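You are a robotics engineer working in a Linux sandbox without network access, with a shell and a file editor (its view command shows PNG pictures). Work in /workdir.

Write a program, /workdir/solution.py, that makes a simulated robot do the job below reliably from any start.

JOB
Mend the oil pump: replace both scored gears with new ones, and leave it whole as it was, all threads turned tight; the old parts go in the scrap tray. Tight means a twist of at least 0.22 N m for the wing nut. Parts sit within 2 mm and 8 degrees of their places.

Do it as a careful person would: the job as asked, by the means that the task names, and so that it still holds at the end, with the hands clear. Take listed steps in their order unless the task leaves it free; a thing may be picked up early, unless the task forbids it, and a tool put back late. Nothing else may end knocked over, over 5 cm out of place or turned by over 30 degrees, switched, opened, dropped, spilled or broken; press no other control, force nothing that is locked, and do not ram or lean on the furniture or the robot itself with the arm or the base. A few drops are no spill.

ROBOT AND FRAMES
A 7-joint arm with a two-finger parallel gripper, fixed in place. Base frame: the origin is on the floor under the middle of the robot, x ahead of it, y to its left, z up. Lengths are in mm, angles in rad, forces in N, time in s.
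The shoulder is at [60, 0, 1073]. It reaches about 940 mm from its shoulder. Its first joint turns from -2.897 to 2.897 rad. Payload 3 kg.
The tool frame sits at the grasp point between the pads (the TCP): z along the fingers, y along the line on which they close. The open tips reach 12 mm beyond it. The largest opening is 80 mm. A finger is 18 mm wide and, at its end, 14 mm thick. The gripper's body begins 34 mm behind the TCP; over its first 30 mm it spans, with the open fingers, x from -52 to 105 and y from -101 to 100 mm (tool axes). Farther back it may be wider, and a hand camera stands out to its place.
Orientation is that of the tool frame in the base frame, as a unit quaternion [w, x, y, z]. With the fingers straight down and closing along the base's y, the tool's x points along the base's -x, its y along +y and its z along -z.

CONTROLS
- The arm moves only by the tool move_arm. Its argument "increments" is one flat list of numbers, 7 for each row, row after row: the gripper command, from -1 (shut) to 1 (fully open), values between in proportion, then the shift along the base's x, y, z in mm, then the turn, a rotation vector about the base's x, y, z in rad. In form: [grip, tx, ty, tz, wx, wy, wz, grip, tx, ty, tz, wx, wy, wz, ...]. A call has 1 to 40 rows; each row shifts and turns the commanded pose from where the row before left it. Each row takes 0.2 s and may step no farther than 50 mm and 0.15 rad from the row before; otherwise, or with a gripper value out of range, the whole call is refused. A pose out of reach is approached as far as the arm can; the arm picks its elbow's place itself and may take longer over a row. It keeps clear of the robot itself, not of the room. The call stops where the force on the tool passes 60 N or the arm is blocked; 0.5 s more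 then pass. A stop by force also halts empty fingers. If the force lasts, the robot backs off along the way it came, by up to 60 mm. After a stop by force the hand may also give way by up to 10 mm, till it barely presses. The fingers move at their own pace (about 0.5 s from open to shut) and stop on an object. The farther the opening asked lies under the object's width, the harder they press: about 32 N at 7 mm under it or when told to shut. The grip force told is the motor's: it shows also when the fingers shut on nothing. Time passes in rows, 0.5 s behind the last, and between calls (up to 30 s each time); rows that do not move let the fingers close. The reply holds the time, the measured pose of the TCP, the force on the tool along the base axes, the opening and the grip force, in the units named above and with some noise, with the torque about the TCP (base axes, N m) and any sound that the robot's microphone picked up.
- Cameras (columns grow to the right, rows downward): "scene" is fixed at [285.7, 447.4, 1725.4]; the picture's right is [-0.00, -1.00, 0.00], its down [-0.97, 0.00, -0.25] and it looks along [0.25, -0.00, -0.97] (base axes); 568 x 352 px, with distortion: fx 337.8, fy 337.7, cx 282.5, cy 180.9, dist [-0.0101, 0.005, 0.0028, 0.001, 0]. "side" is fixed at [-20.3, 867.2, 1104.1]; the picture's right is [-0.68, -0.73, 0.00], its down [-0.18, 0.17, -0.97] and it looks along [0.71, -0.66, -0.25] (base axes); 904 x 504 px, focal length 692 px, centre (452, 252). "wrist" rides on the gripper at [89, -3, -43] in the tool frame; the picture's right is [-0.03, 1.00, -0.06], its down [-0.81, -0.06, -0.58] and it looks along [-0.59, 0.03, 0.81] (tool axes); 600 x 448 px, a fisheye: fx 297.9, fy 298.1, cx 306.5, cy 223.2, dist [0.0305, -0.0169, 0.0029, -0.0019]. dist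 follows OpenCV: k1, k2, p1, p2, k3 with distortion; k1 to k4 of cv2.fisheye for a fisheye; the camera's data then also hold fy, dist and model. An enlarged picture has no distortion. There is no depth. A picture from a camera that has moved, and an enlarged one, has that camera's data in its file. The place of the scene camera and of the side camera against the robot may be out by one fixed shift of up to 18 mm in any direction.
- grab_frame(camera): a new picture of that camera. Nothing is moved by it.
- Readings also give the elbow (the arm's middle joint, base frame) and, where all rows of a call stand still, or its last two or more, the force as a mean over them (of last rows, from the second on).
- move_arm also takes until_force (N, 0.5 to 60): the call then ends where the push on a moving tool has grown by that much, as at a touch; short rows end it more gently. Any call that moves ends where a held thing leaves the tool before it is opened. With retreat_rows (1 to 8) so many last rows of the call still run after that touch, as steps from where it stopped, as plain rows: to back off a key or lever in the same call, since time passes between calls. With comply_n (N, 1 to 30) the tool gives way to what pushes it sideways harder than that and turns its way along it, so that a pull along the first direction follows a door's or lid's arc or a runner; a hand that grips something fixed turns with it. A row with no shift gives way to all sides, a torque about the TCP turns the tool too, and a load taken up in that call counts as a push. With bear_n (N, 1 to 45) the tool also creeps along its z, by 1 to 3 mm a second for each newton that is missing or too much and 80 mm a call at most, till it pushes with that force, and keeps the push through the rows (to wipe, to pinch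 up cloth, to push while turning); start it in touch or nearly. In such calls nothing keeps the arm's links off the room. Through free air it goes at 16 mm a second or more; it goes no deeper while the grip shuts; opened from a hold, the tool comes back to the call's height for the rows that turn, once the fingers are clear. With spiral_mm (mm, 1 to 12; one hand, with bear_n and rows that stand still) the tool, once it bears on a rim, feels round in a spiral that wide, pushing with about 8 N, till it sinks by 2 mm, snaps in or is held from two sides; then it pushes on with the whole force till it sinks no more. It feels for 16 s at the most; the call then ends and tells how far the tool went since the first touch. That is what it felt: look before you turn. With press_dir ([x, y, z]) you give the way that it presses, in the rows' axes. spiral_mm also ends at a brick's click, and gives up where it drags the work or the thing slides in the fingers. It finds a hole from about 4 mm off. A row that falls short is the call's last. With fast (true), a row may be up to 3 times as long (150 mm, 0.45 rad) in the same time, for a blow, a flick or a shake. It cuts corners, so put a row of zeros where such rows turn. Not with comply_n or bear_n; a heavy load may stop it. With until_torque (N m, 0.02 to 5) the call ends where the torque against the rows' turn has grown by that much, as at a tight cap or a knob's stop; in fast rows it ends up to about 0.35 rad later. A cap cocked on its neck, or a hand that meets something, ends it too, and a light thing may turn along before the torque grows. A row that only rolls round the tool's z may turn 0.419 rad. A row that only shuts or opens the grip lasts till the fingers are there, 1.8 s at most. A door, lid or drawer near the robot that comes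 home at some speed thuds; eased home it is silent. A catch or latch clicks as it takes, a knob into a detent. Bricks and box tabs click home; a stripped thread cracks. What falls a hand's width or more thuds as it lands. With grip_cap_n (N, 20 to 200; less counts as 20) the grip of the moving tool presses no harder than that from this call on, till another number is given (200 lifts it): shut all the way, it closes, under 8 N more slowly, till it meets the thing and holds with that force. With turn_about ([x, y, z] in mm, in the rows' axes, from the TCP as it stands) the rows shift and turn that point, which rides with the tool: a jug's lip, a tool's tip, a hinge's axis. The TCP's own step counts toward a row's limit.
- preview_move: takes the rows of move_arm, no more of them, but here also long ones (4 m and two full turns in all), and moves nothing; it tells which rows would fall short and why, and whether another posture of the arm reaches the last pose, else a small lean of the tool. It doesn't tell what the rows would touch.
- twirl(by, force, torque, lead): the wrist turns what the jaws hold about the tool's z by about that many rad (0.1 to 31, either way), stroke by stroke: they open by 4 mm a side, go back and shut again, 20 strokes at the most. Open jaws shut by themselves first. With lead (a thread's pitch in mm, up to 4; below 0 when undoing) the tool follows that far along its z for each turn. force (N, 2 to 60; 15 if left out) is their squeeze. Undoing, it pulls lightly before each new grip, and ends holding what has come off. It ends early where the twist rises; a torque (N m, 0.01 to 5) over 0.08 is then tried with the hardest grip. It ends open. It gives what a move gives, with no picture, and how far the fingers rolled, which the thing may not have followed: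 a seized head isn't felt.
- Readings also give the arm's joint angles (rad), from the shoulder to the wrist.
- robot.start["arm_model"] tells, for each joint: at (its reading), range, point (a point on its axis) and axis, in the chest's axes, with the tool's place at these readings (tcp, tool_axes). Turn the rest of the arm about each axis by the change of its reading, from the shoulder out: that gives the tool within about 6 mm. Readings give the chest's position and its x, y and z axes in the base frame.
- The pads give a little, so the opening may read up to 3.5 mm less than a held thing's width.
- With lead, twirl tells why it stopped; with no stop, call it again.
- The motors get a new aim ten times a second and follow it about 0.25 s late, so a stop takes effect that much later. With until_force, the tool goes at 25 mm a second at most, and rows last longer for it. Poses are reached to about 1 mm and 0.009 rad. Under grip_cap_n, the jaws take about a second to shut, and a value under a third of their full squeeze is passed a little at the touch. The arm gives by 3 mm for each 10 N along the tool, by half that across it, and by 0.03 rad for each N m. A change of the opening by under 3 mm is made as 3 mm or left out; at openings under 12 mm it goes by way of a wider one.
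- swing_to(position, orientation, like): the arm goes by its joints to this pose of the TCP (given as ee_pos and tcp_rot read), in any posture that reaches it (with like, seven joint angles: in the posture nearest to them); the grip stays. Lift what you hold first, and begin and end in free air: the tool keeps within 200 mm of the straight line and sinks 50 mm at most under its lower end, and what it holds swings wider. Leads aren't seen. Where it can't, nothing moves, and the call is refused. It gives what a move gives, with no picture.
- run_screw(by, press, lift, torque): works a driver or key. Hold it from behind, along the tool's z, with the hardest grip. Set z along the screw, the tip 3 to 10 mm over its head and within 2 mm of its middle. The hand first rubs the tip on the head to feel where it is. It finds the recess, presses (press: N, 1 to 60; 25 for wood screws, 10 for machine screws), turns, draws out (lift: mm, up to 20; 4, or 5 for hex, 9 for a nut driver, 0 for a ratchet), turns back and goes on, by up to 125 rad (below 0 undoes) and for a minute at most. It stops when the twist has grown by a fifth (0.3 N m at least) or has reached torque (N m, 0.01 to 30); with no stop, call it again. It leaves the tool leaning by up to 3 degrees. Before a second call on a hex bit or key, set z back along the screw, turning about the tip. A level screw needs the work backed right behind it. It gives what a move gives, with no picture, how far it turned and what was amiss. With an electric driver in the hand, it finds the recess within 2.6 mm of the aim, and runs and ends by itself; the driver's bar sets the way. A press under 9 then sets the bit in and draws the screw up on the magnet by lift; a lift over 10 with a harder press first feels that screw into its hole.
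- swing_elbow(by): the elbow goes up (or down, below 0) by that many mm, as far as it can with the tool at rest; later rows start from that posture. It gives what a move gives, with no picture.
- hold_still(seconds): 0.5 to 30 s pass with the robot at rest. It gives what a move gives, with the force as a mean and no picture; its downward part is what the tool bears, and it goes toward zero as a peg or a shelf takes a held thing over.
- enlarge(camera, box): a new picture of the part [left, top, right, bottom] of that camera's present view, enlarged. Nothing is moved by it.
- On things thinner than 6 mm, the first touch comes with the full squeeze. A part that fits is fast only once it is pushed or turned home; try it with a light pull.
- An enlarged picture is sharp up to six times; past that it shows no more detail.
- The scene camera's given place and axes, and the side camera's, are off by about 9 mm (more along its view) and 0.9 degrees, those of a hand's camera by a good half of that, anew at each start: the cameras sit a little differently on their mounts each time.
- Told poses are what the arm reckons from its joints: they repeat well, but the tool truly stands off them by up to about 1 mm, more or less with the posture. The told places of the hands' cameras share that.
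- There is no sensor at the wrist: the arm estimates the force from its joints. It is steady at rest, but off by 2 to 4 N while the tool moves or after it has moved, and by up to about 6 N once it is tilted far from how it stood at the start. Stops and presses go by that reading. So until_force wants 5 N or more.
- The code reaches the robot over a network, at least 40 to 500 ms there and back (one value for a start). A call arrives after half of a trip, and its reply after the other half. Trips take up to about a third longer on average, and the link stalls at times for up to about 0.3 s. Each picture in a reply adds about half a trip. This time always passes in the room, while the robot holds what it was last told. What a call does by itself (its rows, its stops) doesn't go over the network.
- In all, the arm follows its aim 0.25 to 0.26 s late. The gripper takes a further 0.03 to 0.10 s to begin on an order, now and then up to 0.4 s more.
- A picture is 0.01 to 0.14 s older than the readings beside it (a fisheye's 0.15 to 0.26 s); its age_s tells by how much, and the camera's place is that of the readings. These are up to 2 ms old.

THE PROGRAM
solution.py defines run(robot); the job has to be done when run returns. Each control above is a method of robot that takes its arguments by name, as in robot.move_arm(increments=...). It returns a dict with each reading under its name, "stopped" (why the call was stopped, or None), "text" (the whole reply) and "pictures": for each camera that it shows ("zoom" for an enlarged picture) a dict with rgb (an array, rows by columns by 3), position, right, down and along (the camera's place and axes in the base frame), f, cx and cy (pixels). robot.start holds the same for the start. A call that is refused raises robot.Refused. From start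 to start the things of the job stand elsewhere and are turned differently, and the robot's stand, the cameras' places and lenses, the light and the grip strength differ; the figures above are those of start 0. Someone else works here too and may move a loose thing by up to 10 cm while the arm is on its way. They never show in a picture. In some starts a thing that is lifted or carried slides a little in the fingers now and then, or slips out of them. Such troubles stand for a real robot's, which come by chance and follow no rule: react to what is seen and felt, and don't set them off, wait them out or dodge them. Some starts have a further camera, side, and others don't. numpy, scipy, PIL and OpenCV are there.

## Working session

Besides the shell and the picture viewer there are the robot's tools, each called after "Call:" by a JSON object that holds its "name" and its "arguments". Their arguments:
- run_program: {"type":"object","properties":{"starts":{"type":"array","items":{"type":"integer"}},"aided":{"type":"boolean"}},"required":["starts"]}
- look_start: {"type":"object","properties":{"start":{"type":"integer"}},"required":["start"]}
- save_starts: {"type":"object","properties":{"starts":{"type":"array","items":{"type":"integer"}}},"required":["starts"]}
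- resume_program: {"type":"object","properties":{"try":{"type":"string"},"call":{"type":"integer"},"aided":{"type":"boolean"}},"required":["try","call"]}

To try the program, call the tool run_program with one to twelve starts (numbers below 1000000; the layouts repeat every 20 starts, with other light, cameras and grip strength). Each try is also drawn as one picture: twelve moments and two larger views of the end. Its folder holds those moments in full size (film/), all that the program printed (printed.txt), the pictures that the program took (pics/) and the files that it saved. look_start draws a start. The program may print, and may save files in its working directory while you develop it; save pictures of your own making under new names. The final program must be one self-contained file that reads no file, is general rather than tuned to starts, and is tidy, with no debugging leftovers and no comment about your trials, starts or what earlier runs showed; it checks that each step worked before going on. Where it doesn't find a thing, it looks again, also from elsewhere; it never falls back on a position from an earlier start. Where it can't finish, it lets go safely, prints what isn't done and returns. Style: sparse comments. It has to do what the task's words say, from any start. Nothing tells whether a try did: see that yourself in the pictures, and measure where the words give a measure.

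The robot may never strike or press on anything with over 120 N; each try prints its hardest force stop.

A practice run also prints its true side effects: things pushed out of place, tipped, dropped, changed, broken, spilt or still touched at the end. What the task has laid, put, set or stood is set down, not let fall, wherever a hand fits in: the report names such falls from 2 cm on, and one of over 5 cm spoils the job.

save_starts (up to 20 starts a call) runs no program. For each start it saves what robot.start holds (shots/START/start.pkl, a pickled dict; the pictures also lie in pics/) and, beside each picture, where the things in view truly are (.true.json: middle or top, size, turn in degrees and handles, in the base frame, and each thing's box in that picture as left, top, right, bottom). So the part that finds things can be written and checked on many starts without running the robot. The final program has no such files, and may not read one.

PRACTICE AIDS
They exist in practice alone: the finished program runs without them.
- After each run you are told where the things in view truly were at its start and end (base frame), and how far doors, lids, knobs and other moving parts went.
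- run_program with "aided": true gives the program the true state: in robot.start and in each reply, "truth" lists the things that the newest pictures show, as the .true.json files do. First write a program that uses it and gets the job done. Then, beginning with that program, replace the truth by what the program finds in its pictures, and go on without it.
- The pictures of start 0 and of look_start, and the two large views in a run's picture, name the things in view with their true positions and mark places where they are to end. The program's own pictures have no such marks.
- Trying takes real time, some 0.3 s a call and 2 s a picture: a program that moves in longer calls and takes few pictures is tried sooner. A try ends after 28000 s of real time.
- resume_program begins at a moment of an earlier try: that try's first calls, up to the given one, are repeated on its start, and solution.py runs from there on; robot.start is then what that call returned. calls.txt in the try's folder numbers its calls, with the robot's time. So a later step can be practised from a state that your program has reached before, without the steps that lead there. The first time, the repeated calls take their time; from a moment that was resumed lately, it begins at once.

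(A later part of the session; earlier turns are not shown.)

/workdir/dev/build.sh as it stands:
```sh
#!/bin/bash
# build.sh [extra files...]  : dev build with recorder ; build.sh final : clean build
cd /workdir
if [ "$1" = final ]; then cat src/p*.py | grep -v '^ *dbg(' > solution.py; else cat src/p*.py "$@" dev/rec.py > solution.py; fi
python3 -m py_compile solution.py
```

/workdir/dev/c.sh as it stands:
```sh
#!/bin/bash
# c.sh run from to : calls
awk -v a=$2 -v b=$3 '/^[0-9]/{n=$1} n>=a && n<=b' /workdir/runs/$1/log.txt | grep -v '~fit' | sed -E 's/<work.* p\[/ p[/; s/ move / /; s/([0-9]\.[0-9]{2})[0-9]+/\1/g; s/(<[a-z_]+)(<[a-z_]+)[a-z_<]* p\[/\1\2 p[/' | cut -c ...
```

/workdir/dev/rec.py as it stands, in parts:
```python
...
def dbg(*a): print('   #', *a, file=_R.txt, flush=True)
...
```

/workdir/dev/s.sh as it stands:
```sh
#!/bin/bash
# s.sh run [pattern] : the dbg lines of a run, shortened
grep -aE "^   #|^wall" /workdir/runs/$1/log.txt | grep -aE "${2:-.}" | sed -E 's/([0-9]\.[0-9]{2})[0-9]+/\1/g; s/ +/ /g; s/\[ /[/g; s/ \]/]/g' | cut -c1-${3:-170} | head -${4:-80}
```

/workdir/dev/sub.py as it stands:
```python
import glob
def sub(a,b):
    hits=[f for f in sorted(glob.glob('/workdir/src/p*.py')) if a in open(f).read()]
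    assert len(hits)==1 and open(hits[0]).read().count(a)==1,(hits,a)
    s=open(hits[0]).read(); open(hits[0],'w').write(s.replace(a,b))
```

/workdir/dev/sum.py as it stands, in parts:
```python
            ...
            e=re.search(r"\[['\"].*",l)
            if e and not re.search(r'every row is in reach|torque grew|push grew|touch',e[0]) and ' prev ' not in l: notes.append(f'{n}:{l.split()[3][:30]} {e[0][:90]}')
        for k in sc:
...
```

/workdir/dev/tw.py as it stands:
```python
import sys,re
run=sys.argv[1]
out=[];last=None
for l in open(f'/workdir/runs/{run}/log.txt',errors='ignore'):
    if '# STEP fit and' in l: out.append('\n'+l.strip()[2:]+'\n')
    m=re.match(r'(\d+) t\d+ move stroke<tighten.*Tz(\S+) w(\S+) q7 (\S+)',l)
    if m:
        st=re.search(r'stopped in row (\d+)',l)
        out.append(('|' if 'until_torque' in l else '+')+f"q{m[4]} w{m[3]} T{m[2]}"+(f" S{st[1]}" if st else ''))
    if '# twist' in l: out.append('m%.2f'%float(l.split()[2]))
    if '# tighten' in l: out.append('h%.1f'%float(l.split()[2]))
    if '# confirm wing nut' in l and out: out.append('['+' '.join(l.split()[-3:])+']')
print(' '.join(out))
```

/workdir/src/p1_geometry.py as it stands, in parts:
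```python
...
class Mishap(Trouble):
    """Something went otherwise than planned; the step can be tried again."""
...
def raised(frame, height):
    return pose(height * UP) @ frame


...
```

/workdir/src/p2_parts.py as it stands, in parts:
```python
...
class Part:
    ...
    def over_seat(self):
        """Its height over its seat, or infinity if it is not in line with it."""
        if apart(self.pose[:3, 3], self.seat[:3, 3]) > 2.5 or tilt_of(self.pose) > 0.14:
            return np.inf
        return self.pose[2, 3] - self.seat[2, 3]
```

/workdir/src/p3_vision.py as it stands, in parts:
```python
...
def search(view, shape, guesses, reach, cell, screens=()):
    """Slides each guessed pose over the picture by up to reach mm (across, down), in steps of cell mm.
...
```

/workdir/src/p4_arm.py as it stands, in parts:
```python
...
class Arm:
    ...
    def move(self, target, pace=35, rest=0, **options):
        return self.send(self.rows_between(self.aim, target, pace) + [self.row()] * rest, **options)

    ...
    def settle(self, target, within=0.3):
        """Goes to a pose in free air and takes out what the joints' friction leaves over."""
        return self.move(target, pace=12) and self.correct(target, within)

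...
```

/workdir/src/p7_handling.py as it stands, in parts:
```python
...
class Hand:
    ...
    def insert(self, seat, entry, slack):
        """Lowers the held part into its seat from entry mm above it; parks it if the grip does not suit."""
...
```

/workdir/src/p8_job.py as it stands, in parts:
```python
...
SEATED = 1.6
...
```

```bash
cd /workdir && sed -i "s/every row is in reach|torque grew|push grew|touch/every row is in reach|torque grew/; s/and ' prev ' not in l:/and not re.search(' prev |raise_elbow|touch_down|feel_height',l):/" dev/sum.py; for r in 115 111 113; do grep -a -B1 -A1 'feel_height.*until_force' runs/016_start$r/log.txt | cut -c1-150 | sed -E 's/<find_pump[a-z_<]*//'; dev/s.sh 016_start$r RESULT; done; dev/c.sh 016_start115 478 522 150 | grep -v -E 'prev|enla|colour'; dev/c.sh 016_start113 446 472 150 | grep -v -E 'prev|enla|colour'
```

```text
21 t30 move correct<settle<feel_height p[602.3,372.2,856.1] F[0.8,0.4,1.6] Tz0.08 w0.0 q7 -1.843  
22 t33 move move<feel_height p[602.0,372.0,849.0] F[-0.2,0.1,3.6] Tz0.12 w0.0 q7 -1.843 {'until_force': 7} ['stopped in row 12:
   # height error 2.459031762340146
 # RESULT [601.62 372.05 750.09] -44.63 0.99
18 t27 move move<settle<feel_height p[663.5,254.0,853.1] F[-0.9,0.5,0.9] Tz0.03 w0.0 q7 -1.688  
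19 t30 move move<feel_height p[663.0,253.7,845.9] F[0.5,0.1,0.4] Tz0.06 w0.0 q7 -1.686 {'until_force': 7} ['stopped in row 14: 
   # height error 1.5837077750950357
 # RESULT [663.36 254.31 748.61] -51.55 0.97
19 t33 move correct<settle<feel_height p[536.5,396.2,843.6] F[-0.6,1.0,2.0] Tz-0.09 w0.0 q7 -1.841  
20 t37 move move<feel_height p[536.3,396.4,833.7] F[-0.6,0.3,3.2] Tz0.03 w0.0 q7 -1.843 {'until_force': 7} ['stopped in row 16:
   # height error -0.11181574141846795
 # RESULT [536.28 396.42 733.83] -39.62 1.00
478 t673 travel<pick_up<fit_gear p[308.1,623.5,832.8] F[-0.2,0.7,0.5] Tz0.13 w21.0 q7 -0.16  
479 t674 grip<pick_up<fit_gear p[308.1,623.5,832.9] F[-0.3,0.8,0.6] Tz0.13 w21.0 q7 -0.16  
481 t675 move<settle<reach_in p[308.4,624.0,823.0] F[0.5,0.8,-0.1] Tz0.14 w21.0 q7 -0.16  
482 t677 move<reach_in<pick_up p[308.6,623.9,800.6] F[-0.8,2.0,1.8] Tz0.03 w21.0 q7 -0.17 {'until_force': 12} 
483 t677 correct<reach_in<pick_up p[308.7,623.9,800.7] F[-0.9,1.9,2.0] Tz0.03 w21.0 q7 -0.17  
484 t678 correct<reach_in<pick_up p[307.7,623.2,799.9] F[-1.2,1.7,1.7] Tz0.03 w21.0 q7 -0.17  
485 t679 grip<pick_up<fit_gear p[307.7,623.3,799.8] F[-1.1,1.7,1.7] Tz0.03 w11.5 q7 -0.17  
486 t680 move<shift<hold p[307.2,623.4,809.8] F[-0.6,1.2,-2.2] Tz-0.08 w11.5 q7 -0.17 {'until_force': 45} 
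488 t685 travel<carry<insert p[589.3,383.5,877.4] F[2.1,2.5,-0.4] Tz0.0 w11.5 q7 -0.22  
   # in hand new gear 1 0.73 [-0.88 -0.12 -0.17] [ 0.1   0.81 -0.22]
490 t686 move<settle<insert p[588.4,382.9,864.8] F[1.0,0.1,-0.2] Tz0.06 w11.5 q7 -0.22  
491 t688 correct<settle<insert p[588.1,383.6,865.7] F[0.4,0.1,-0.7] Tz0.02 w11.5 q7 -0.22  
492 t691 move<touch_down<insert p[588.0,384.0,829.5] F[0.7,0.7,0.4] Tz0.06 w11.5 q7 -0.22 {'until_force': 16} 
493 t693 move<touch_down<insert p[588.3,384.2,826.9] F[-0.4,1.2,2.1] Tz0.06 w11.5 q7 -0.22 {'until_force': 7} ['stopped in row 8: the force on the too
   # insert new gear 0.71
494 t695 grip<release<insert p[588.9,383.2,826.9] F[-0.4,1.1,1.0] Tz0.05 w21.3 q7 -0.22  
495 t696 move<release<insert p[588.2,382.8,858.6] F[-0.1,1.7,-0.2] Tz-0.04 w21.3 q7 -0.21  
497 t698 travel<inspect<is_at p[593.9,388.8,910.5] F[1.4,2.1,-0.3] Tz0.05 w21.3 q7 -0.14  
   # spot new gear 0.62 [589.21 384.75 808.  ] 0.2 6
500 t702 travel<inspect<confirm p[585.6,390.0,910.4] F[0.5,1.7,1.0] Tz0.04 w21.3 q7 -1.43  
   # confirm new gear 0.67 [-17.86  -0.12  28.8 ] 0.2 -144.5
   # grasp new gear 0.0 0.0 0.15 0.78
503 t706 travel<pick_up<fit_gear p[588.3,383.8,860.2] F[-0.3,0.7,1.1] Tz-0.04 w21.3 q7 -0.20  
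504 t707 grip<pick_up<fit_gear p[588.3,383.8,860.2] F[-0.3,0.6,1.1] Tz-0.05 w21.3 q7 -0.20  
506 t708 move<settle<reach_in p[588.4,384.0,849.4] F[1.1,0.9,2.4] Tz-0.04 w21.3 q7 -0.20  
507 t709 move<reach_in<pick_up p[588.6,383.9,827.3] F[0.2,1.6,2.2] Tz-0.03 w21.3 q7 -0.21 {'until_force': 12} 
508 t710 correct<reach_in<pick_up p[588.5,383.9,827.4] F[0.2,1.6,2.2] Tz-0.04 w21.3 q7 -0.21  
509 t711 correct<reach_in<pick_up p[588.2,385.2,827.3] F[0.3,1.3,2.2] Tz-0.05 w21.3 q7 -0.20  
510 t712 correct<reach_in<pick_up p[588.6,384.1,827.3] F[-0.9,2.0,1.9] Tz-0.05 w21.3 q7 -0.21  
511 t713 grip<pick_up<fit_gear p[588.5,384.1,827.1] F[-0.4,1.2,1.2] Tz-0.07 w11.5 q7 -0.20  
512 t714 move<shift<hold p[588.7,384.3,837.0] F[0.6,0.4,-2.6] Tz-0.07 w11.5 q7 -0.20 {'until_force': 45} 
514 t716 travel<carry<insert p[589.3,384.1,877.4] F[-0.3,0.8,0.4] Tz0.12 w11.5 q7 -0.22  
   # in hand new gear 1 0.73 [-0.78  0.15  0.36] [-0.24  1.24 -0.08]
516 t717 move<settle<insert p[588.1,383.5,866.0] F[0.5,1.7,-1.4] Tz0.12 w11.5 q7 -0.22  
517 t721 move<touch_down<insert p[588.3,383.4,829.5] F[0.0,0.1,0.2] Tz0.05 w11.5 q7 -0.22 {'until_force': 16} 
518 t723 move<touch_down<insert p[588.4,383.8,827.3] F[0.2,-0.7,1.9] Tz0.06 w11.5 q7 -0.23 {'until_force': 7} ['stopped in row 8: the force on the too
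   # insert new gear 0.58
519 t724 grip<release<insert p[588.3,383.7,827.3] F[0.0,-0.3,1.1] Tz0.04 w21.3 q7 -0.23  
520 t725 move<release<insert p[588.0,383.1,858.9] F[0.1,0.2,-0.2] Tz-0.04 w21.3 q7 -0.22  
522 t727 travel<inspect<is_at p[594.3,389.4,911.0] F[-0.1,0.8,0.5] Tz0.1 w21.3 q7 -0.15  
446 t730 correct<reach_in<pick_up p[229.2,651.3,783.3] F[-1.2,0.8,3.0] Tz-0.14 w21.4 q7 -0.09  
447 t730 correct<reach_in<pick_up p[228.4,650.1,783.6] F[-0.6,0.4,1.4] Tz-0.24 w21.4 q7 -0.08  
448 t732 grip<pick_up<fit_gear p[228.4,650.2,783.5] F[0.4,0.5,1.5] Tz-0.06 w11.8 q7 -0.09  
449 t733 move<shift<hold p[228.5,649.8,792.9] F[-1.3,0.8,-2.3] Tz-0.16 w11.8 q7 -0.09 {'until_force': 45} 
451 t735 travel<carry<insert p[228.5,649.8,843.7] F[-1.7,0.5,0.2] Tz-0.08 w0.0 q7 -0.11  ['stopped in row 4: the held thing left the tool; the command
   # MISHAP the new gear slipped out of the fingers
452 t736 swin raise_elbow<attempt p[228.6,649.9,843.7] F[-0.8,0.5,1.2] Tz-0.1 w0.0 q7 -0.20 {'by': 300} ['out of reach, approached as far as the arm c
454 t739 travel<inspect<is_at p[231.2,651.2,924.7] F[-0.6,-0.3,1.5] Tz-0.17 w0.0 q7 0.00  
   # spot new gear 0.18 [222.9  637.91 823.7 ] 0.8 6
457 t742 travel<inspect<lies_near p[227.8,622.7,898.4] F[-0.5,1.5,2.8] Tz-0.04 w0.0 q7 0.01  
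   # spot new gear 0.73 [226.8  650.19 764.35] 0.1 143
460 t747 travel<inspect<confirm p[253.1,644.6,917.3] F[-1.7,0.3,0.9] Tz-0.21 w0.0 q7 -1.31  
   # confirm new gear 0.73 [-400.12   -2.07    0.39] 0.0 44.5
   # grasp new gear 0.0 0.0 0.33 0.81
463 t751 travel<pick_up<fit_gear p[226.9,650.4,815.7] F[-1.3,-1.0,1.8] Tz-0.16 w0.0 q7 -0.17  
464 t752 grip<pick_up<fit_gear p[226.9,650.4,815.7] F[-1.2,-0.7,2.0] Tz-0.16 w22.0 q7 -0.17  
466 t754 move<settle<reach_in p[226.6,650.7,805.1] F[-1.9,0.1,2.0] Tz-0.08 w22.0 q7 -0.17  
467 t756 move<reach_in<pick_up p[226.2,650.6,783.1] F[-0.7,-0.1,3.9] Tz-0.06 w22.0 q7 -0.16 {'until_force': 12} 
468 t757 correct<reach_in<pick_up p[227.4,649.9,783.2] F[-1.1,-0.3,2.9] Tz-0.04 w22.0 q7 -0.16  
469 t758 correct<reach_in<pick_up p[226.6,650.4,784.3] F[-1.6,-0.4,2.3] Tz-0.08 w22.0 q7 -0.17  
470 t759 grip<pick_up<fit_gear p[226.3,650.3,784.0] F[-1.5,-0.5,2.0] Tz-0.05 w11.8 q7 -0.17  
471 t760 move<shift<hold p[226.8,649.7,793.8] F[-1.2,1.1,-1.3] Tz-0.29 w11.8 q7 -0.17 {'until_force': 45} 
```

```bash
cd /workdir; python3 dev/tw.py 016_start115 | sed -E 's/ w[0-9.]+//g; s/\|q[0-9.]+ T[-0-9.]+ //g' | cut -c1-600; for r in 015_start0 015_start105 016_start101 016_start111 016_start113 016_start115; do echo == $r $(dev/s.sh $r 'RESULT|height'); grep -a '# confirm' runs/$r/log.txt | sed -E 's/\[ */[/; s/ +/ /g' | python3 -c "
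import sys,re
o=[]
for l in sys.stdin:
    m=re.search(r'confirm (\w)\D+([\d.]+) \[(.*)\]',l); p=[float(v) for v in m[3].split()]; o.append('%s%.1f'%(m[1],p[2]))
print(*o)"; done
```

```text
STEP fit and tighten wing nut 1 584
 [] 0.4 90.3] [77.35] 0.4 -89.9] h7.8 h7.2 h6.5 h5.9 h5.3 h4.7 h4.0 h3.4 h2.8 h2.2 h1.5 h0.9 h0.3 |q-0.113 T0.15 S17 h-0.2 +q-0.037 T0.39 +q0.056 T0.29 +q0.15 T0.09 +q0.243 T0.16 +q0.323 T0.06 +q0.41 T0.36 +q0.503 T0.39 +q0.592 T0.56 +q0.682 T0.8 m0.56 [70.27] 0.3 52.3] 
STEP fit and tighten wing nut 2 711
 [2.22] 0.3 89.6] [78.56] 0.4 90.4] h9.0 h8.3 h7.7 h7.1 h6.5 h5.8 h5.2 h4.6 h4.0 h3.3 h2.7 h2.1 h1.5 |q-0.096 T0.02 S17 h1.0 +q-0.017 T0.32 +q0.08 T0.3 +q0.171 T0.21 +q0.265 T0.24 +q0.353 T0.28 +q0.424 T0.35 +q0.518 T0.31 +q0.604 T0.52 +q0.695 T0.72 +q0.782 T0.85 m0.70 [69.95] 0.5 40.2] 
STEP fit and tighten wing nut 3 834
 [1.63] 0.0 90.1] [] 0.3 -90.8] h7.9 h7.3 h6.7 h6.0 h5.4 h4.8 h4.2 h3.5 h2.9 h2.3 h1.7 h1.0 h0.4 S21 h-0.2 +q0.71 T0.58 +q0.801 T0.54 +q0.892 T0.69 m0.57 [70.44] 0.4 45.9]
== 015_start0 # height error 0.97 # RESULT [615.02 341.94 739.89] -49.19 1.02
n21.3 n0.5 w71.7 w0.6 w72.2 w0.9 w73.2 w1.0 c64.3 c-0.0 s28.3 s4.6 s28.5 s4.2 n20.8 n3.2 n28.5 n0.2 n28.4 c0.2 c63.5 w0.7 w78.0 w71.5 w0.7 w77.5 w71.5 w1.1 w78.1 w71.7 s4.7 s4.6
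== 015_start105 # height error 0.55 # RESULT [625.74 474.73 735.59] -43.08 0.97
n0.6 n0.9 w68.3 w1.0 w68.6 w1.1 w68.9 w1.4 c61.6 c0.5 s27.3 s8.2 s27.2 s7.8 n0.7 n27.6 n0.5 n27.1 c0.8 c61.5 w1.2 w75.2 w68.7 w0.7 w75.3 w68.2 w1.4 w75.2 w68.7 s8.0 s8.2
== 016_start101 # height error 0.71 # RESULT [730.49 334.32 739.3] -49.91 1.00
n0.8 n0.7 w70.3 w1.3 w72.8 w1.1 w70.2 w1.3 c62.9 c0.7 s28.5 s7.6 s28.0 s7.8 n0.8 n28.4 n0.9 n28.1 c0.2 c63.3 w1.9 w78.8 w70.9 w1.9 w78.6 w70.8 w1.6 w78.0 w70.1 s7.5 s7.7
== 016_start111 # height error 1.58 # RESULT [663.36 254.31 748.61] -51.55 0.97
n1.0 n0.7 w68.8 w1.1 w68.6 w0.7 w69.8 w1.0 c60.7 c-0.1 s27.2 s4.7 s27.1 s7.2 n0.9 n27.2 n0.3 n27.0 c0.6 c61.0 w1.1 w73.8 w68.4 w1.4 w73.9 w68.2 w1.0 w74.3 w68.1 s4.3 s8.7
== 016_start113 # height error -0.11 # RESULT [536.28 396.42 733.83] -39.62 1.00
n20.2 n0.3 w72.1 w0.5 w71.2 w0.9 w71.3 w1.0 c62.5 c0.5 s27.9 s4.4 s27.6 s3.7 n19.7 n0.1 n0.4 n27.6 n0.2 n27.6 c0.5 c62.8 w0.7 w77.0 w69.9 w0.9 w77.1 w70.1 w0.7 w77.2 w70.0 s4.3 s4.5
== 016_start115 # height error 2.45 # RESULT [601.62 372.05 750.09] -44.63 0.99
n3.9 n0.8 w71.6 w1.0 w70.6 w1.9 w73.1 w1.6 c61.9 c0.1 s28.3 s5.5 s28.4 s5.2 n4.5 n1.1 n28.8 n28.7 n1.1 n28.5 c-0.0 c62.4 w1.7 w77.3 w70.3 w2.2 w78.6 w70.0 w1.6 w77.5 w70.4 s5.6 s5.1
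```

```bash
cd /workdir && python3 - <<'EOF'
import sys; sys.path.insert(0,'dev')
from sub import sub
sub("SEATED = 1.6\n","SEATED = 3.0\n")
sub("nut.over_seat() < SEATED + 0.4","nut.over_seat() < SEATED")
sub('''        arm.settle(raised(touch, 9), 0.7)
        missed = arm.move(raised(touch, -10), pace=0.8, until_force=7)
        error = arm.tool[2, 3] - touch[2, 3]
        dbg("height error", error)
        arm.move(raised(touch, 50))
        if missed:
            raise Mishap("the pump is not where it was seen")
        return error
''','''        errors = []
        for _ in range(2):
            arm.settle(raised(touch, 9), 0.7)
            arm.move(raised(touch, -10), pace=0.8, until_force=7)
            errors.append(arm.tool[2, 3] - touch[2, 3])
        dbg("height error", *errors)
        arm.move(raised(touch, 50))
        if abs(min(errors)) > 7:
            raise Mishap("the pump is not where it was seen")
        return min(errors)
''')
EOF
dev/build.sh
```

```text
(no output)
```

Call:
{"name": "run_program", "arguments": {"starts": [202,203,204,206,207,208,210,212,214,216,217,218]}}

```text
start 202: the program ran to its end; ended at 1424 s after 894 calls; force stops 0; side effects: none; picture: runs/017_start202/film.png
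truly, at the start (base frame, mm): new gear middle [231.0, 548.0, 768.0], turned -177.0 degrees; new gear middle [435.0, 675.0, 768.0], turned 180.0 degrees; pump cover middle [518.0, 386.0, 810.0], turned -40.0 degrees; wing nut middle [459.0, 387.0, 815.0], turned -143.0 degrees; wing nut middle [531.0, 328.0, 814.0], turned -40.0 degrees; wing nut middle [542.0, 415.0, 815.0], turned -123.0 degrees; scored gear middle [501.0, 392.0, 794.0], turned -40.0 degrees; scored gear middle [527.0, 370.0, 794.0], turned -22.0 degrees; scrap tray top [721.0, 220.0, 743.0], turned -49.0 degrees; leaflet middle [737.0, 586.0, 872.0], turned -28.0 degrees
truly, at the end (base frame, mm): new gear middle [502.0, 392.0, 794.0], turned 141.0 degrees; new gear middle [527.0, 371.0, 794.0], turned -94.0 degrees; pump cover middle [519.0, 387.0, 810.0], turned -39.0 degrees; wing nut middle [459.0, 387.0, 814.0], turned -149.0 degrees; wing nut middle [531.0, 328.0, 814.0], turned -145.0 degrees; wing nut middle [542.0, 415.0, 814.0], turned -154.0 degrees; scored gear middle [690.0, 236.0, 771.0], turned -111.0 degrees; scored gear middle [732.0, 185.0, 771.0], turned -36.0 degrees; scrap tray top [721.0, 220.0, 743.0], turned -49.0 degrees; scrap tray middle [721.0, 220.0, 756.0], turned -49.0 degrees; leaflet middle [737.0, 586.0, 872.0], turned -28.0 degrees
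The pump is mended.

start 203: the program ran to its end; ended at 1323 s after 908 calls; force stops 0; side effects: none; picture: runs/017_start203/film.png
truly, at the start (base frame, mm): new gear middle [433.0, 607.0, 776.0], turned 62.0 degrees; new gear middle [629.0, 562.0, 776.0], turned -4.0 degrees; pump cover middle [667.0, 415.0, 819.0], turned -42.0 degrees; wing nut middle [607.0, 419.0, 825.0], turned -16.0 degrees; wing nut middle [677.0, 356.0, 823.0], turned -42.0 degrees; wing nut middle [693.0, 443.0, 824.0], turned -42.0 degrees; scored gear middle [650.0, 422.0, 803.0], turned -42.0 degrees; scored gear middle [675.0, 399.0, 803.0], turned -24.0 degrees; scrap tray top [881.0, 225.0, 752.0], turned -44.0 degrees
truly, at the end (base frame, mm): new gear middle [676.0, 399.0, 803.0], turned 83.0 degrees; new gear middle [650.0, 422.0, 803.0], turned -6.0 degrees; pump cover middle [668.0, 415.0, 819.0], turned -42.0 degrees; wing nut middle [607.0, 419.0, 823.0], turned -24.0 degrees; wing nut middle [677.0, 356.0, 823.0], turned -35.0 degrees; wing nut middle [693.0, 443.0, 823.0], turned -37.0 degrees; scored gear middle [853.0, 241.0, 776.0], turned -104.0 degrees; scored gear middle [896.0, 195.0, 776.0], turned -44.0 degrees; scrap tray top [881.0, 225.0, 752.0], turned -44.0 degrees; scrap tray middle [881.0, 225.0, 766.0], turned -44.0 degrees; leaflet middle [918.0, 536.0, 878.0], turned -41.0 degrees
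The pump is mended.

start 204: the program ran to its end; ended at 1412 s after 965 calls; force stops 0; side effects: none; picture: runs/017_start204/film.png
truly, at the start (base frame, mm): new gear middle [494.0, 639.0, 777.0], turned 158.0 degrees; new gear middle [417.0, 400.0, 777.0], turned 155.0 degrees; pump cover middle [574.0, 394.0, 820.0], turned -44.0 degrees; wing nut middle [514.0, 399.0, 826.0], turned -29.0 degrees; wing nut middle [582.0, 334.0, 825.0], turned -176.0 degrees; wing nut middle [600.0, 421.0, 826.0], turned 82.0 degrees; scored gear middle [557.0, 401.0, 804.0], turned -44.0 degrees; scored gear middle [582.0, 377.0, 804.0], turned -26.0 degrees; scrap tray top [770.0, 206.0, 752.0], turned -29.0 degrees
truly, at the end (base frame, mm): new gear middle [557.0, 401.0, 804.0], turned 136.0 degrees; new gear middle [582.0, 377.0, 804.0], turned -170.0 degrees; pump cover middle [574.0, 394.0, 820.0], turned -44.0 degrees; wing nut middle [514.0, 399.0, 824.0], turned -107.0 degrees; wing nut middle [582.0, 334.0, 824.0], turned -114.0 degrees; wing nut middle [600.0, 421.0, 824.0], turned -114.0 degrees; scored gear middle [731.0, 213.0, 781.0], turned -111.0 degrees; scored gear middle [786.0, 180.0, 781.0], turned -35.0 degrees; scrap tray top [770.0, 206.0, 752.0], turned -29.0 degrees; scrap tray middle [770.0, 206.0, 764.0], turned -29.0 degrees; leaflet middle [752.0, 614.0, 871.0], turned -41.0 degrees
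The pump is mended.

start 206: the program ran to its end; ended at 1403 s after 995 calls; force stops 0; side effects: none; picture: runs/017_start206/film.png
truly, at the start (base frame, mm): new gear middle [459.0, 216.0, 770.0], turned 66.0 degrees; new gear middle [415.0, 483.0, 770.0], turned 88.0 degrees; pump cover middle [517.0, 352.0, 815.0], turned -47.0 degrees; wing nut middle [455.0, 361.0, 821.0], turned 141.0 degrees; wing nut middle [522.0, 289.0, 821.0], turned 42.0 degrees; wing nut middle [546.0, 380.0, 822.0], turned -130.0 degrees; scored gear middle [500.0, 361.0, 798.0], turned -47.0 degrees; scored gear middle [525.0, 335.0, 798.0], turned -29.0 degrees; scrap tray top [731.0, 147.0, 744.0], turned -53.0 degrees
truly, at the end (base frame, mm): new gear middle [500.0, 361.0, 798.0], turned 61.0 degrees; new gear middle [525.0, 335.0, 798.0], turned 115.0 degrees; pump cover middle [517.0, 353.0, 815.0], turned -47.0 degrees; wing nut middle [455.0, 361.0, 820.0], turned -42.0 degrees; wing nut middle [522.0, 289.0, 820.0], turned -59.0 degrees; wing nut middle [546.0, 380.0, 820.0], turned -62.0 degrees; scored gear middle [695.0, 160.0, 774.0], turned -111.0 degrees; scored gear middle [741.0, 114.0, 774.0], turned -66.0 degrees; scrap tray top [731.0, 147.0, 744.0], turned -53.0 degrees; scrap tray middle [731.0, 147.0, 757.0], turned -53.0 degrees
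The pump is mended.

start 207: the program ran to its end; ended at 684 s after 519 calls; force stops 0; side effects: none; picture: runs/017_start207/film.png
truly, at the start (base frame, mm): new gear middle [508.0, 272.0, 764.0], turned -67.0 degrees; new gear middle [606.0, 482.0, 764.0], turned -134.0 degrees; pump cover middle [602.0, 363.0, 809.0], turned -41.0 degrees; wing nut middle [539.0, 365.0, 813.0], turned -41.0 degrees; wing nut middle [613.0, 301.0, 815.0], turned 166.0 degrees; wing nut middle [628.0, 392.0, 814.0], turned 122.0 degrees; scored gear middle [584.0, 369.0, 791.0], turned -41.0 degrees; scored gear middle [611.0, 346.0, 791.0], turned -23.0 degrees; scrap tray top [823.0, 196.0, 737.0], turned -49.0 degrees
truly, at the end (base frame, mm): new gear middle [508.0, 272.0, 764.0], turned -67.0 degrees; new gear middle [606.0, 482.0, 764.0], turned -134.0 degrees; pump cover middle [602.0, 363.0, 809.0], turned -41.0 degrees; wing nut middle [425.0, 390.0, 744.0], turned -134.0 degrees; wing nut middle [660.0, 192.0, 741.0], turned 150.0 degrees; wing nut middle [628.0, 392.0, 814.0], turned 122.0 degrees; scored gear middle [584.0, 369.0, 791.0], turned -41.0 degrees; scored gear middle [611.0, 346.0, 791.0], turned -23.0 degrees; scrap tray top [823.0, 196.0, 737.0], turned -49.0 degrees; scrap tray middle [823.0, 196.0, 750.0], turned -49.0 degrees; leaflet middle [744.0, 594.0, 857.0], turned -28.0 degrees
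Stopped: the wing nut slipped out of the fingers. Not done: take off wing nut 2; take off wing nut 3; take off the cover; put scored gear 1 in the scrap tray; put scored gear 2 in the scrap tray; fit new gear 1; fit new gear 2; put the cover back; fit and tighten wing nut 1; fit and tighten wing nut 2; fit and tighten wing nut 3; see that scored gear 1 is still in the tray; see that scored gear 2 is still in the tray.

start 208: the program ran to its end; ended at 1628 s after 988 calls; force stops 0; side effects: none; picture: runs/017_start208/film.png
truly, at the start (base frame, mm): new gear middle [310.0, 771.0, 766.0], turned -110.0 degrees; new gear middle [392.0, 413.0, 766.0], turned 56.0 degrees; pump cover middle [527.0, 418.0, 810.0], turned -43.0 degrees; wing nut middle [465.0, 422.0, 815.0], turned -43.0 degrees; wing nut middle [536.0, 356.0, 817.0], turned -11.0 degrees; wing nut middle [554.0, 446.0, 816.0], turned 17.0 degrees; scrap tray top [733.0, 239.0, 739.0], turned -60.0 degrees; leaflet middle [585.0, 640.0, 874.0], turned -45.0 degrees
truly, at the end (base frame, mm): new gear middle [510.0, 425.0, 793.0], turned -115.0 degrees; new gear middle [536.0, 401.0, 793.0], turned 84.0 degrees; pump cover middle [528.0, 418.0, 810.0], turned -43.0 degrees; wing nut middle [465.0, 422.0, 815.0], turned -27.0 degrees; wing nut middle [536.0, 356.0, 815.0], turned -43.0 degrees; wing nut middle [554.0, 446.0, 815.0], turned -39.0 degrees; scored gear middle [717.0, 251.0, 770.0], turned -111.0 degrees; scored gear middle [760.0, 216.0, 770.0], turned -51.0 degrees; scrap tray top [733.0, 239.0, 739.0], turned -60.0 degrees; scrap tray middle [733.0, 239.0, 752.0], turned -60.0 degrees
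The pump is mended.

start 210: the program ran to its end; ended at 1561 s after 935 calls; force stops 0; side effects: none; picture: runs/017_start210/film.png
truly, at the start (base frame, mm): new gear middle [294.0, 465.0, 762.0], turned -37.0 degrees; new gear middle [339.0, 374.0, 762.0], turned 142.0 degrees; pump cover middle [507.0, 390.0, 807.0], turned -40.0 degrees; wing nut middle [443.0, 392.0, 814.0], turned 83.0 degrees; wing nut middle [519.0, 328.0, 813.0], turned -46.0 degrees; wing nut middle [533.0, 421.0, 814.0], turned -179.0 degrees; scored gear middle [489.0, 397.0, 790.0], turned -40.0 degrees; scored gear middle [516.0, 373.0, 790.0], turned -22.0 degrees; scrap tray top [745.0, 220.0, 735.0], turned -38.0 degrees
truly, at the end (base frame, mm): new gear middle [517.0, 374.0, 790.0], turned -22.0 degrees; new gear middle [489.0, 397.0, 790.0], turned 140.0 degrees; pump cover middle [507.0, 391.0, 807.0], turned -40.0 degrees; wing nut middle [443.0, 392.0, 812.0], turned -55.0 degrees; wing nut middle [519.0, 328.0, 812.0], turned -56.0 degrees; wing nut middle [533.0, 421.0, 812.0], turned -56.0 degrees; scored gear middle [712.0, 229.0, 766.0], turned -97.0 degrees; scored gear middle [763.0, 190.0, 766.0], turned -36.0 degrees; scrap tray top [745.0, 220.0, 735.0], turned -38.0 degrees; scrap tray middle [745.0, 220.0, 748.0], turned -38.0 degrees
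The pump is mended.

start 212: the program ran to its end; ended at 1290 s after 845 calls; force stops 0; side effects: none; picture: runs/017_start212/film.png
truly, at the start (base frame, mm): new gear middle [486.0, -154.0, 763.0], turned -174.0 degrees; new gear middle [606.0, -52.0, 763.0], turned -116.0 degrees; pump cover middle [616.0, -182.0, 807.0], turned -87.0 degrees; wing nut middle [576.0, -136.0, 811.0], turned -87.0 degrees; wing nut middle [581.0, -231.0, 813.0], turned 86.0 degrees; wing nut middle [654.0, -180.0, 811.0], turned -87.0 degrees; scrap tray top [650.0, -468.0, 738.0], turned -95.0 degrees
truly, at the end (base frame, mm): new gear middle [611.0, -199.0, 790.0], turned 111.0 degrees; new gear middle [609.0, -165.0, 790.0], turned -123.0 degrees; pump cover middle [617.0, -182.0, 807.0], turned -88.0 degrees; wing nut middle [576.0, -136.0, 811.0], turned -67.0 degrees; wing nut middle [581.0, -231.0, 811.0], turned -74.0 degrees; wing nut middle [654.0, -180.0, 811.0], turned -79.0 degrees; scored gear middle [636.0, -445.0, 768.0], turned -51.0 degrees; scored gear middle [624.0, -501.0, 768.0], turned -96.0 degrees; scrap tray top [650.0, -468.0, 738.0], turned -95.0 degrees; scrap tray middle [650.0, -468.0, 752.0], turned -95.0 degrees; leaflet middle [848.0, -302.0, 868.0], turned -84.0 degrees
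The pump is mended.

start 214: the program ran to its end; ended at 1367 s after 955 calls; force stops 0; side effects: none; picture: runs/017_start214/film.png
truly, at the start (base frame, mm): new gear middle [508.0, 477.0, 772.0], turned -65.0 degrees; new gear middle [431.0, 653.0, 772.0], turned -5.0 degrees; pump cover middle [651.0, 435.0, 814.0], turned -49.0 degrees; wing nut middle [593.0, 445.0, 820.0], turned -161.0 degrees; wing nut middle [654.0, 375.0, 820.0], turned -99.0 degrees; wing nut middle [679.0, 459.0, 818.0], turned -49.0 degrees; scored gear middle [635.0, 443.0, 798.0], turned -49.0 degrees; scored gear middle [658.0, 418.0, 798.0], turned -31.0 degrees; scrap tray top [854.0, 223.0, 747.0], turned -45.0 degrees
truly, at the end (base frame, mm): new gear middle [658.0, 418.0, 798.0], turned 5.0 degrees; new gear middle [635.0, 443.0, 798.0], turned -49.0 degrees; pump cover middle [652.0, 435.0, 814.0], turned -49.0 degrees; wing nut middle [593.0, 445.0, 818.0], turned -47.0 degrees; wing nut middle [654.0, 375.0, 818.0], turned -55.0 degrees; wing nut middle [679.0, 459.0, 818.0], turned -64.0 degrees; scored gear middle [822.0, 231.0, 776.0], turned -6.0 degrees; scored gear middle [886.0, 211.0, 771.0], turned -45.0 degrees; scrap tray top [854.0, 223.0, 747.0], turned -45.0 degrees; scrap tray middle [854.0, 223.0, 760.0], turned -45.0 degrees
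The pump is mended.

start 216: the program ran to its end; ended at 1409 s after 811 calls; force stops 0; side effects: none; picture: runs/017_start216/film.png
truly, at the start (base frame, mm): new gear middle [733.0, 1.0, 775.0], turned -99.0 degrees; new gear middle [499.0, -84.0, 775.0], turned -134.0 degrees; pump cover middle [613.0, -197.0, 818.0], turned -87.0 degrees; wing nut middle [573.0, -152.0, 824.0], turned 131.0 degrees; wing nut middle [578.0, -245.0, 823.0], turned -29.0 degrees; wing nut middle [650.0, -195.0, 822.0], turned -87.0 degrees; scored gear middle [605.0, -180.0, 801.0], turned -87.0 degrees; scored gear middle [607.0, -214.0, 801.0], turned -69.0 degrees; scrap tray top [650.0, -482.0, 751.0], turned -73.0 degrees; scrap tray middle [650.0, -482.0, 764.0], turned -73.0 degrees
truly, at the end (base frame, mm): new gear middle [605.0, -180.0, 801.0], turned -124.0 degrees; new gear middle [607.0, -214.0, 801.0], turned 148.0 degrees; pump cover middle [613.0, -196.0, 818.0], turned -87.0 degrees; wing nut middle [573.0, -152.0, 822.0], turned 138.0 degrees; wing nut middle [578.0, -245.0, 822.0], turned -35.0 degrees; wing nut middle [650.0, -195.0, 822.0], turned 141.0 degrees; scored gear middle [629.0, -454.0, 779.0], turned -51.0 degrees; scored gear middle [652.0, -513.0, 779.0], turned -96.0 degrees; scrap tray top [650.0, -482.0, 751.0], turned -73.0 degrees; scrap tray middle [650.0, -482.0, 764.0], turned -73.0 degrees; leaflet middle [881.0, -271.0, 875.0], turned -91.0 degrees
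The pump is mended.

start 217: the program ran to its end; ended at 1315 s after 937 calls; force stops 0; side effects: none; picture: runs/017_start217/film.png
truly, at the start (base frame, mm): new gear middle [360.0, 527.0, 772.0], turned -79.0 degrees; new gear middle [380.0, 821.0, 772.0], turned 10.0 degrees; pump cover middle [541.0, 517.0, 817.0], turned -42.0 degrees; wing nut middle [478.0, 520.0, 824.0], turned -106.0 degrees; wing nut middle [551.0, 454.0, 822.0], turned -42.0 degrees; wing nut middle [567.0, 546.0, 822.0], turned -42.0 degrees; scored gear middle [523.0, 523.0, 800.0], turned -42.0 degrees; scored gear middle [550.0, 499.0, 800.0], turned -24.0 degrees; scrap tray top [736.0, 345.0, 746.0], turned -49.0 degrees
truly, at the end (base frame, mm): new gear middle [550.0, 500.0, 800.0], turned -60.0 degrees; new gear middle [523.0, 524.0, 800.0], turned -6.0 degrees; pump cover middle [541.0, 517.0, 817.0], turned -42.0 degrees; wing nut middle [478.0, 520.0, 822.0], turned -25.0 degrees; wing nut middle [551.0, 454.0, 822.0], turned -35.0 degrees; wing nut middle [567.0, 546.0, 822.0], turned -23.0 degrees; scored gear middle [716.0, 349.0, 777.0], turned -81.0 degrees; scored gear middle [744.0, 302.0, 777.0], turned -51.0 degrees; scrap tray top [736.0, 345.0, 746.0], turned -49.0 degrees; scrap tray middle [736.0, 345.0, 761.0], turned -49.0 degrees; leaflet middle [678.0, 727.0, 879.0], turned -38.0 degrees
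The pump is mended.

start 218: the program ran to its end; ended at 1501 s after 941 calls; force stops 0; side effects: none; picture: runs/017_start218/film.png
truly, at the start (base frame, mm): new gear middle [520.0, 292.0, 767.0], turned 65.0 degrees; new gear middle [334.0, 639.0, 767.0], turned 126.0 degrees; pump cover middle [615.0, 362.0, 810.0], turned -46.0 degrees; wing nut middle [555.0, 370.0, 817.0], turned -141.0 degrees; wing nut middle [620.0, 302.0, 814.0], turned -46.0 degrees; wing nut middle [642.0, 388.0, 814.0], turned -46.0 degrees; scored gear middle [598.0, 370.0, 794.0], turned -46.0 degrees; scored gear middle [622.0, 345.0, 794.0], turned -28.0 degrees; scrap tray top [800.0, 179.0, 742.0], turned -48.0 degrees; scrap tray middle [800.0, 179.0, 757.0], turned -48.0 degrees
truly, at the end (base frame, mm): new gear middle [622.0, 345.0, 794.0], turned 115.0 degrees; new gear middle [598.0, 370.0, 794.0], turned 98.0 degrees; pump cover middle [615.0, 362.0, 810.0], turned -47.0 degrees; wing nut middle [555.0, 370.0, 814.0], turned -76.0 degrees; wing nut middle [620.0, 302.0, 814.0], turned -85.0 degrees; wing nut middle [642.0, 388.0, 814.0], turned -87.0 degrees; scored gear middle [766.0, 197.0, 771.0], turned -111.0 degrees; scored gear middle [810.0, 150.0, 771.0], turned -36.0 degrees; scrap tray top [800.0, 179.0, 742.0], turned -48.0 degrees; scrap tray middle [800.0, 179.0, 757.0], turned -48.0 degrees; leaflet middle [724.0, 544.0, 873.0], turned -39.0 degrees
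The pump is mended.
```

```bash
cd /workdir; cp -r src bak/src017; python3 dev/sum.py 017 | cut -c1-175
```

```text
== 017_start202 ['wall 1089 cpu 40'] he 0.7 twist 0.62/0.82 0.56/0.83 0.60/1.04 | ins n1.0 n1.2 c-0.2 w-0.3 w-0.2 w-0.1 | med 0.78 0.77 0.77
     510:in hand cover 0.7 [ 0.19 -0.27 3.33] [ 0.02 -0.06 0.13]
== 017_start203 ['wall 1077 cpu 40'] he 0.7 twist 0.65/0.88 0.61/0.90 0.69/0.87 | ins n1.3 n1.0 c0.4 w-0.8 w-0.3 w-0.7 | med 0.79 0.78 0.77
     132:in hand wing nut 0.72 [-0.13 0.19 1.92] [-0.69 0.3 0.87]
     534:MISHAP the wing nut is no longer where it was
     537:spot wing nut 0.06
     540:spot wing nut 0.15
== 017_start204 ['wall 1101 cpu 63'] he 0.4 twist 0.56/0.85 0.63/0.80 0.59/0.76 | ins n0.8 n1.2 c-0.0 w0.5 w0.6 w0.8 | med 0.72 0.73 0.67
     35:confirm new gear 0.57
     136:in hand wing nut 0.69 [ 0.01 -0.15 3.41] [-0.28 -0.05 1.1 ]
     246:in hand wing nut 0.74 [-0.67 -0.09 2. ] [-0.22 -0.08 0.35]
     348:in hand wing nut 0.63 [ 0.16 -0.03 1.54] [ 0.52 0.42 -1.66]
     445:in hand scored gear 0.62 [ 1.08 -0.14 -0.08] [-0.06 -0.31 -0.78]
     449:in hand scored gear 0.61 [-0.99 0.22 -0.56] [-0.08 0.07 -0.2 ]
     465:spot new gear 0.57
     518:in hand new gear 0.64 [ 0.25 -0.24 -0.75] [ 0.06 -0.51 0.26]
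     531:confirm new gear 0.57
== 017_start206 ['wall 1121 cpu 40'] he 0.7 twist 0.63/0.77 0.78/0.95 0.78/0.98 | ins n0.4 n1.0 c-0.4 w0.5 w0.8 w0.9 | med 0.74 0.73 0.70
     39:spot new gear 0.23
     363:in hand wing nut 0.62 [-0.39 0.11 0.83] [ 0.82 -0.14 -1.1 ]
== 017_start207 ['wall 522 cpu 28'] he -0.5 twist | ins | med 0.75 0.81 0.77
     213:travel<carry<set_down<park<tak ['stopped in row 23: the held thing left the tool; the commanded pose is now the measured 
     213:MISHAP the wing nut slipped out of the fingers
     216:spot wing nut 0.3
     326:travel<carry<set_down<park<tak ['stopped in row 6: the held thing left the tool; the commanded pose is now the measured o
     326:MISHAP the wing nut slipped out of the fingers
     329:spot wing nut 0.28
== 017_start208 ['wall 1265 cpu 45'] he -0.0 twist 0.76/0.97 0.62/1.06 0.82/1.11 | ins n0.5 n1.3 c0.2 w0.6 w0.8 w1.5 | med 0.74 0.75 0.67
     357:in hand wing nut 0.75 [0.34 0.35 2.21] [ 0.34 -0.03 0.63]
     389:in hand cover 0.65 [ 0.73 -0.01 6.21] [-0.09 0.06 0.26]
== 017_start210 ['wall 1175 cpu 36'] he 0.6 twist 0.78/1.00 0.61/0.82 0.82/0.95 | ins n0.9 n0.9 c-0.1 w0.1 w0.8 w5.8 w-0.1 | med 0.80 0.79 0.77
== 017_start212 ['wall 1045 cpu 66'] he 0.4 twist 0.55/0.71 0.56/0.58 0.61/0.82 | ins n0.8 n1.2 c0.2 w-1.5 w-1.3 w-1.3 | med 0.71 0.72 0.68
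     122:in hand wing nut 0.75 [ 0.24 -0.05 2.25] [ 0.05 -0.13 -0.25]
     344:in hand scored gear 0.58 [ 0.04 0.11 -0.23] [ 0.24 -0.61 0.54]
     348:in hand scored gear 0.64 [ 0.13 -0.24 -0.4 ] [-0.14 -0.21 -0.03]
     379:in hand scored gear 0.58 [0.1 0.32 0.38] [ 0.12 0.12 -0.1 ]
     383:in hand scored gear 0.56 [-0.16 -0.26 -0.09] [-0.23 0.14 -0.38]
     485:in hand cover 0.59 [ 0.33 0.25 -0.08] [ 0.03 -0.3 0.17]
== 017_start214 ['wall 1129 cpu 49'] he -0.1 twist 0.56/0.89 0.63/0.82 0.62/0.90 | ins n1.0 n0.5 c-0.2 w5.5 w5.6 w-0.5 w6.2 w6.7 w-0.2 w6.5 w-0.2 | med 0.75 0.74 0.69
     201:in hand wing nut 0.69 [1.8 0.4 0.84] [ 0.8 -0.16 -2.34]
     305:in hand wing nut 0.74 [1.62 0.18 2.16] [ 0.41 -0.33 0.31]
     400:in hand scored gear 0.64 [ 0. -0.29 0.02] [ 0.12 -0.07 0.13]
== 017_start216 ['wall 1037 cpu 35'] he 0.2 twist 0.65/1.05 0.61/0.86 0.58/0.90 | ins n19.9 n0.6 n1.4 c0.2 w-1.4 w-1.8 w-1.4 | med 0.78 0.78 0.76
== 017_start217 ['wall 1062 cpu 41'] he -0.0 twist 0.62/0.91 0.62/0.71 0.83/1.14 | ins n0.8 n1.0 c0.1 w6.0 w-1.0 w-0.9 w-0.7 | med 0.79 0.77 0.71
     129:confirm wing nut 0.55
     311:MISHAP the wing nut met something on its way down
     314:in hand wing nut 0.74 [ 3.63 -0.63 10.68] [-0.31 1.1 -1.87]
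== 017_start218 ['wall 1177 cpu 39'] he 0.6 twist 0.57/0.66 0.57/0.73 0.56/0.72 | ins n1.1 n1.7 c0.3 w0.3 w0.6 w0.6 | med 0.79 0.78 0.76
     124:in hand wing nut 0.77 [ 1.1 -0.47 1.75] [-0.13 0.2 0.4 ]
```

```bash
cd /workdir && awk '/^[0-9]/{n=$1} /^   #/ && n>200 && !/colour/{print n, $0}' runs/017_start207/log.txt | sed -E 's/([0-9]\.[0-9]{2})[0-9]+/\1/g; s/ +/ /g' | cut -c1-120 | head -70
```

```text
202 # undo 7.41
209 # undo 8.04
212 # laying wing nut 0.0 0.0 0.47 0.75
213 # MISHAP the wing nut slipped out of the fingers
216 # spot wing nut 0.3 [655.22 179.69 759.68] 1.2 16
219 # spot wing nut 0.63 [669.24 181.08 739.98] 90.0 180
222 # confirm wing nut 0.72 [160.02 -85.14 8.54] 90.2 86.9
223 # grasp wing nut 5.55 15.0 -1.06 0.81
234 # laying wing nut 90.0 15.0 0.23 0.84
236 # in hand wing nut 1 0.79 [-0.52 0.05 -0.47] [-0.23 -0.13 0.02]
244 # spot wing nut 0.75 [663.91 182.45 740.05] 90.4 16
247 # confirm wing nut 0.8 [162.46 -97.06 7.4 ] 90.0 162.1
248 # grasp wing nut 5.57 15.0 0.24 0.85
257 # laying wing nut 90.0 15.0 0.22 0.85
259 # in hand wing nut 1 0.79 [ 0.7 0.42 -0.12] [0.28 0.01 0.71]
267 # spot wing nut 0.75 [664.93 182.13 740.56] 90.6 16
270 # confirm wing nut 0.81 [163.44 -96.56 7.78] 90.2 161.8
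271 # grasp wing nut 5.57 15.0 0.23 0.85
279 # laying wing nut 90.0 15.0 0.22 0.85
281 # in hand wing nut 1 0.8 [ 0.85 -0.06 0.16] [ 0.62 -0.15 0.39]
289 # spot wing nut 0.75 [665.23 182.72 740.49] 90.6 16
292 # confirm wing nut 0.82 [163.23 -96. 7.81] 90.2 161.4
293 # grasp wing nut 5.55 15.0 0.23 0.84
301 # laying wing nut 90.0 15.0 0.23 0.84
303 # in hand wing nut 1 0.79 [0.83 0.37 0.02] [ 0.33 -0.26 0.5 ]
311 # spot wing nut 0.74 [665.42 182.04 740.38] 90.6 16
314 # confirm wing nut 0.81 [163.77 -96.44 7.8 ] 90.3 161.2
315 # grasp wing nut 5.55 15.0 0.23 0.84
325 # laying wing nut 90.0 15.0 0.23 0.84
326 # MISHAP the wing nut slipped out of the fingers
329 # spot wing nut 0.28 [667.72 196.42 778.17] 88.4 16
332 # spot wing nut 0.58 [689.92 206.33 737.61] 89.1 180
335 # confirm wing nut 0.71 [168.27 -65.04 8.25] 90.4 178.8
336 # grasp wing nut 5.55 15.0 0.51 0.88
347 # laying wing nut 90.0 15.0 0.73 0.82
349 # in hand wing nut 1 0.76 [ 0.56 -0.08 -0.25] [ 0.35 -0.97 0.34]
357 # spot wing nut 0.76 [660.35 191.99 741.09] 90.9 16
360 # confirm wing nut 0.8 [158.4 -92.73 8.46] 90.8 -168.2
361 # grasp wing nut 5.55 16.0 0.74 0.83
371 # laying wing nut 90.0 15.0 0.73 0.82
373 # in hand wing nut 1 0.76 [0.25 0.36 0.11] [-0.36 -0.2 0.46]
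381 # spot wing nut 0.76 [660.77 191.07 741.05] 90.9 16
384 # confirm wing nut 0.79 [159.26 -93.16 8.37] 90.9 -168.3
385 # grasp wing nut 5.55 16.0 0.74 0.83
394 # laying wing nut 90.0 15.0 0.73 0.82
396 # in hand wing nut 1 0.74 [-0.62 -0.04 0.25] [ 0.74 -0.82 0.21]
404 # spot wing nut 0.76 [658.69 191.39 741.1 ] 91.0 16
407 # confirm wing nut 0.82 [157.55 -94.07 8.29] 90.5 -168.6
408 # grasp wing nut 5.55 15.0 0.73 0.82
417 # laying wing nut 90.0 15.0 0.73 0.82
419 # in hand wing nut 1 0.76 [ 0.47 0.08 -0.31] [-0.17 -0.66 0.54]
427 # spot wing nut 0.75 [659.99 191.59 740.96] 91.2 16
430 # confirm wing nut 0.81 [158.39 -93. 8.03] 90.7 -168.3
431 # grasp wing nut 5.55 16.0 0.74 0.82
440 # laying wing nut 90.0 15.0 0.73 0.82
442 # in hand wing nut 1 0.77 [-0.22 0.08 0.13] [-0.13 -0.56 0.17]
450 # spot wing nut 0.76 [659.74 191.44 741.27] 91.1 16
453 # confirm wing nut 0.82 [158.32 -93.25 8.37] 90.5 -168.4
454 # grasp wing nut 5.55 16.0 0.74 0.82
462 # laying wing nut 90.0 15.0 0.73 0.82
464 # in hand wing nut 1 0.77 [ 0.28 -0.1 0.59] [ 0.03 -0.55 -0.08]
472 # spot wing nut 0.76 [660.67 191.45 740.94] 91.0 16
475 # confirm wing nut 0.81 [158.9 -92.76 8.08] 90.7 -168.6
476 # grasp wing nut 5.55 16.0 0.73 0.83
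485 # laying wing nut 90.0 15.0 0.73 0.82
487 # in hand wing nut 1 0.76 [ 0.36 -0.18 -0.11] [-0.26 -0.75 0.04]
495 # spot wing nut 0.76 [659.67 191.86 741.13] 91.1 16
498 # confirm wing nut 0.81 [157.95 -92.9 8.16] 90.4 -168.9
499 # grasp wing nut 5.55 15.0 0.73 0.82
511 # laying wing nut 90.0 15.0 0.73 0.82
```

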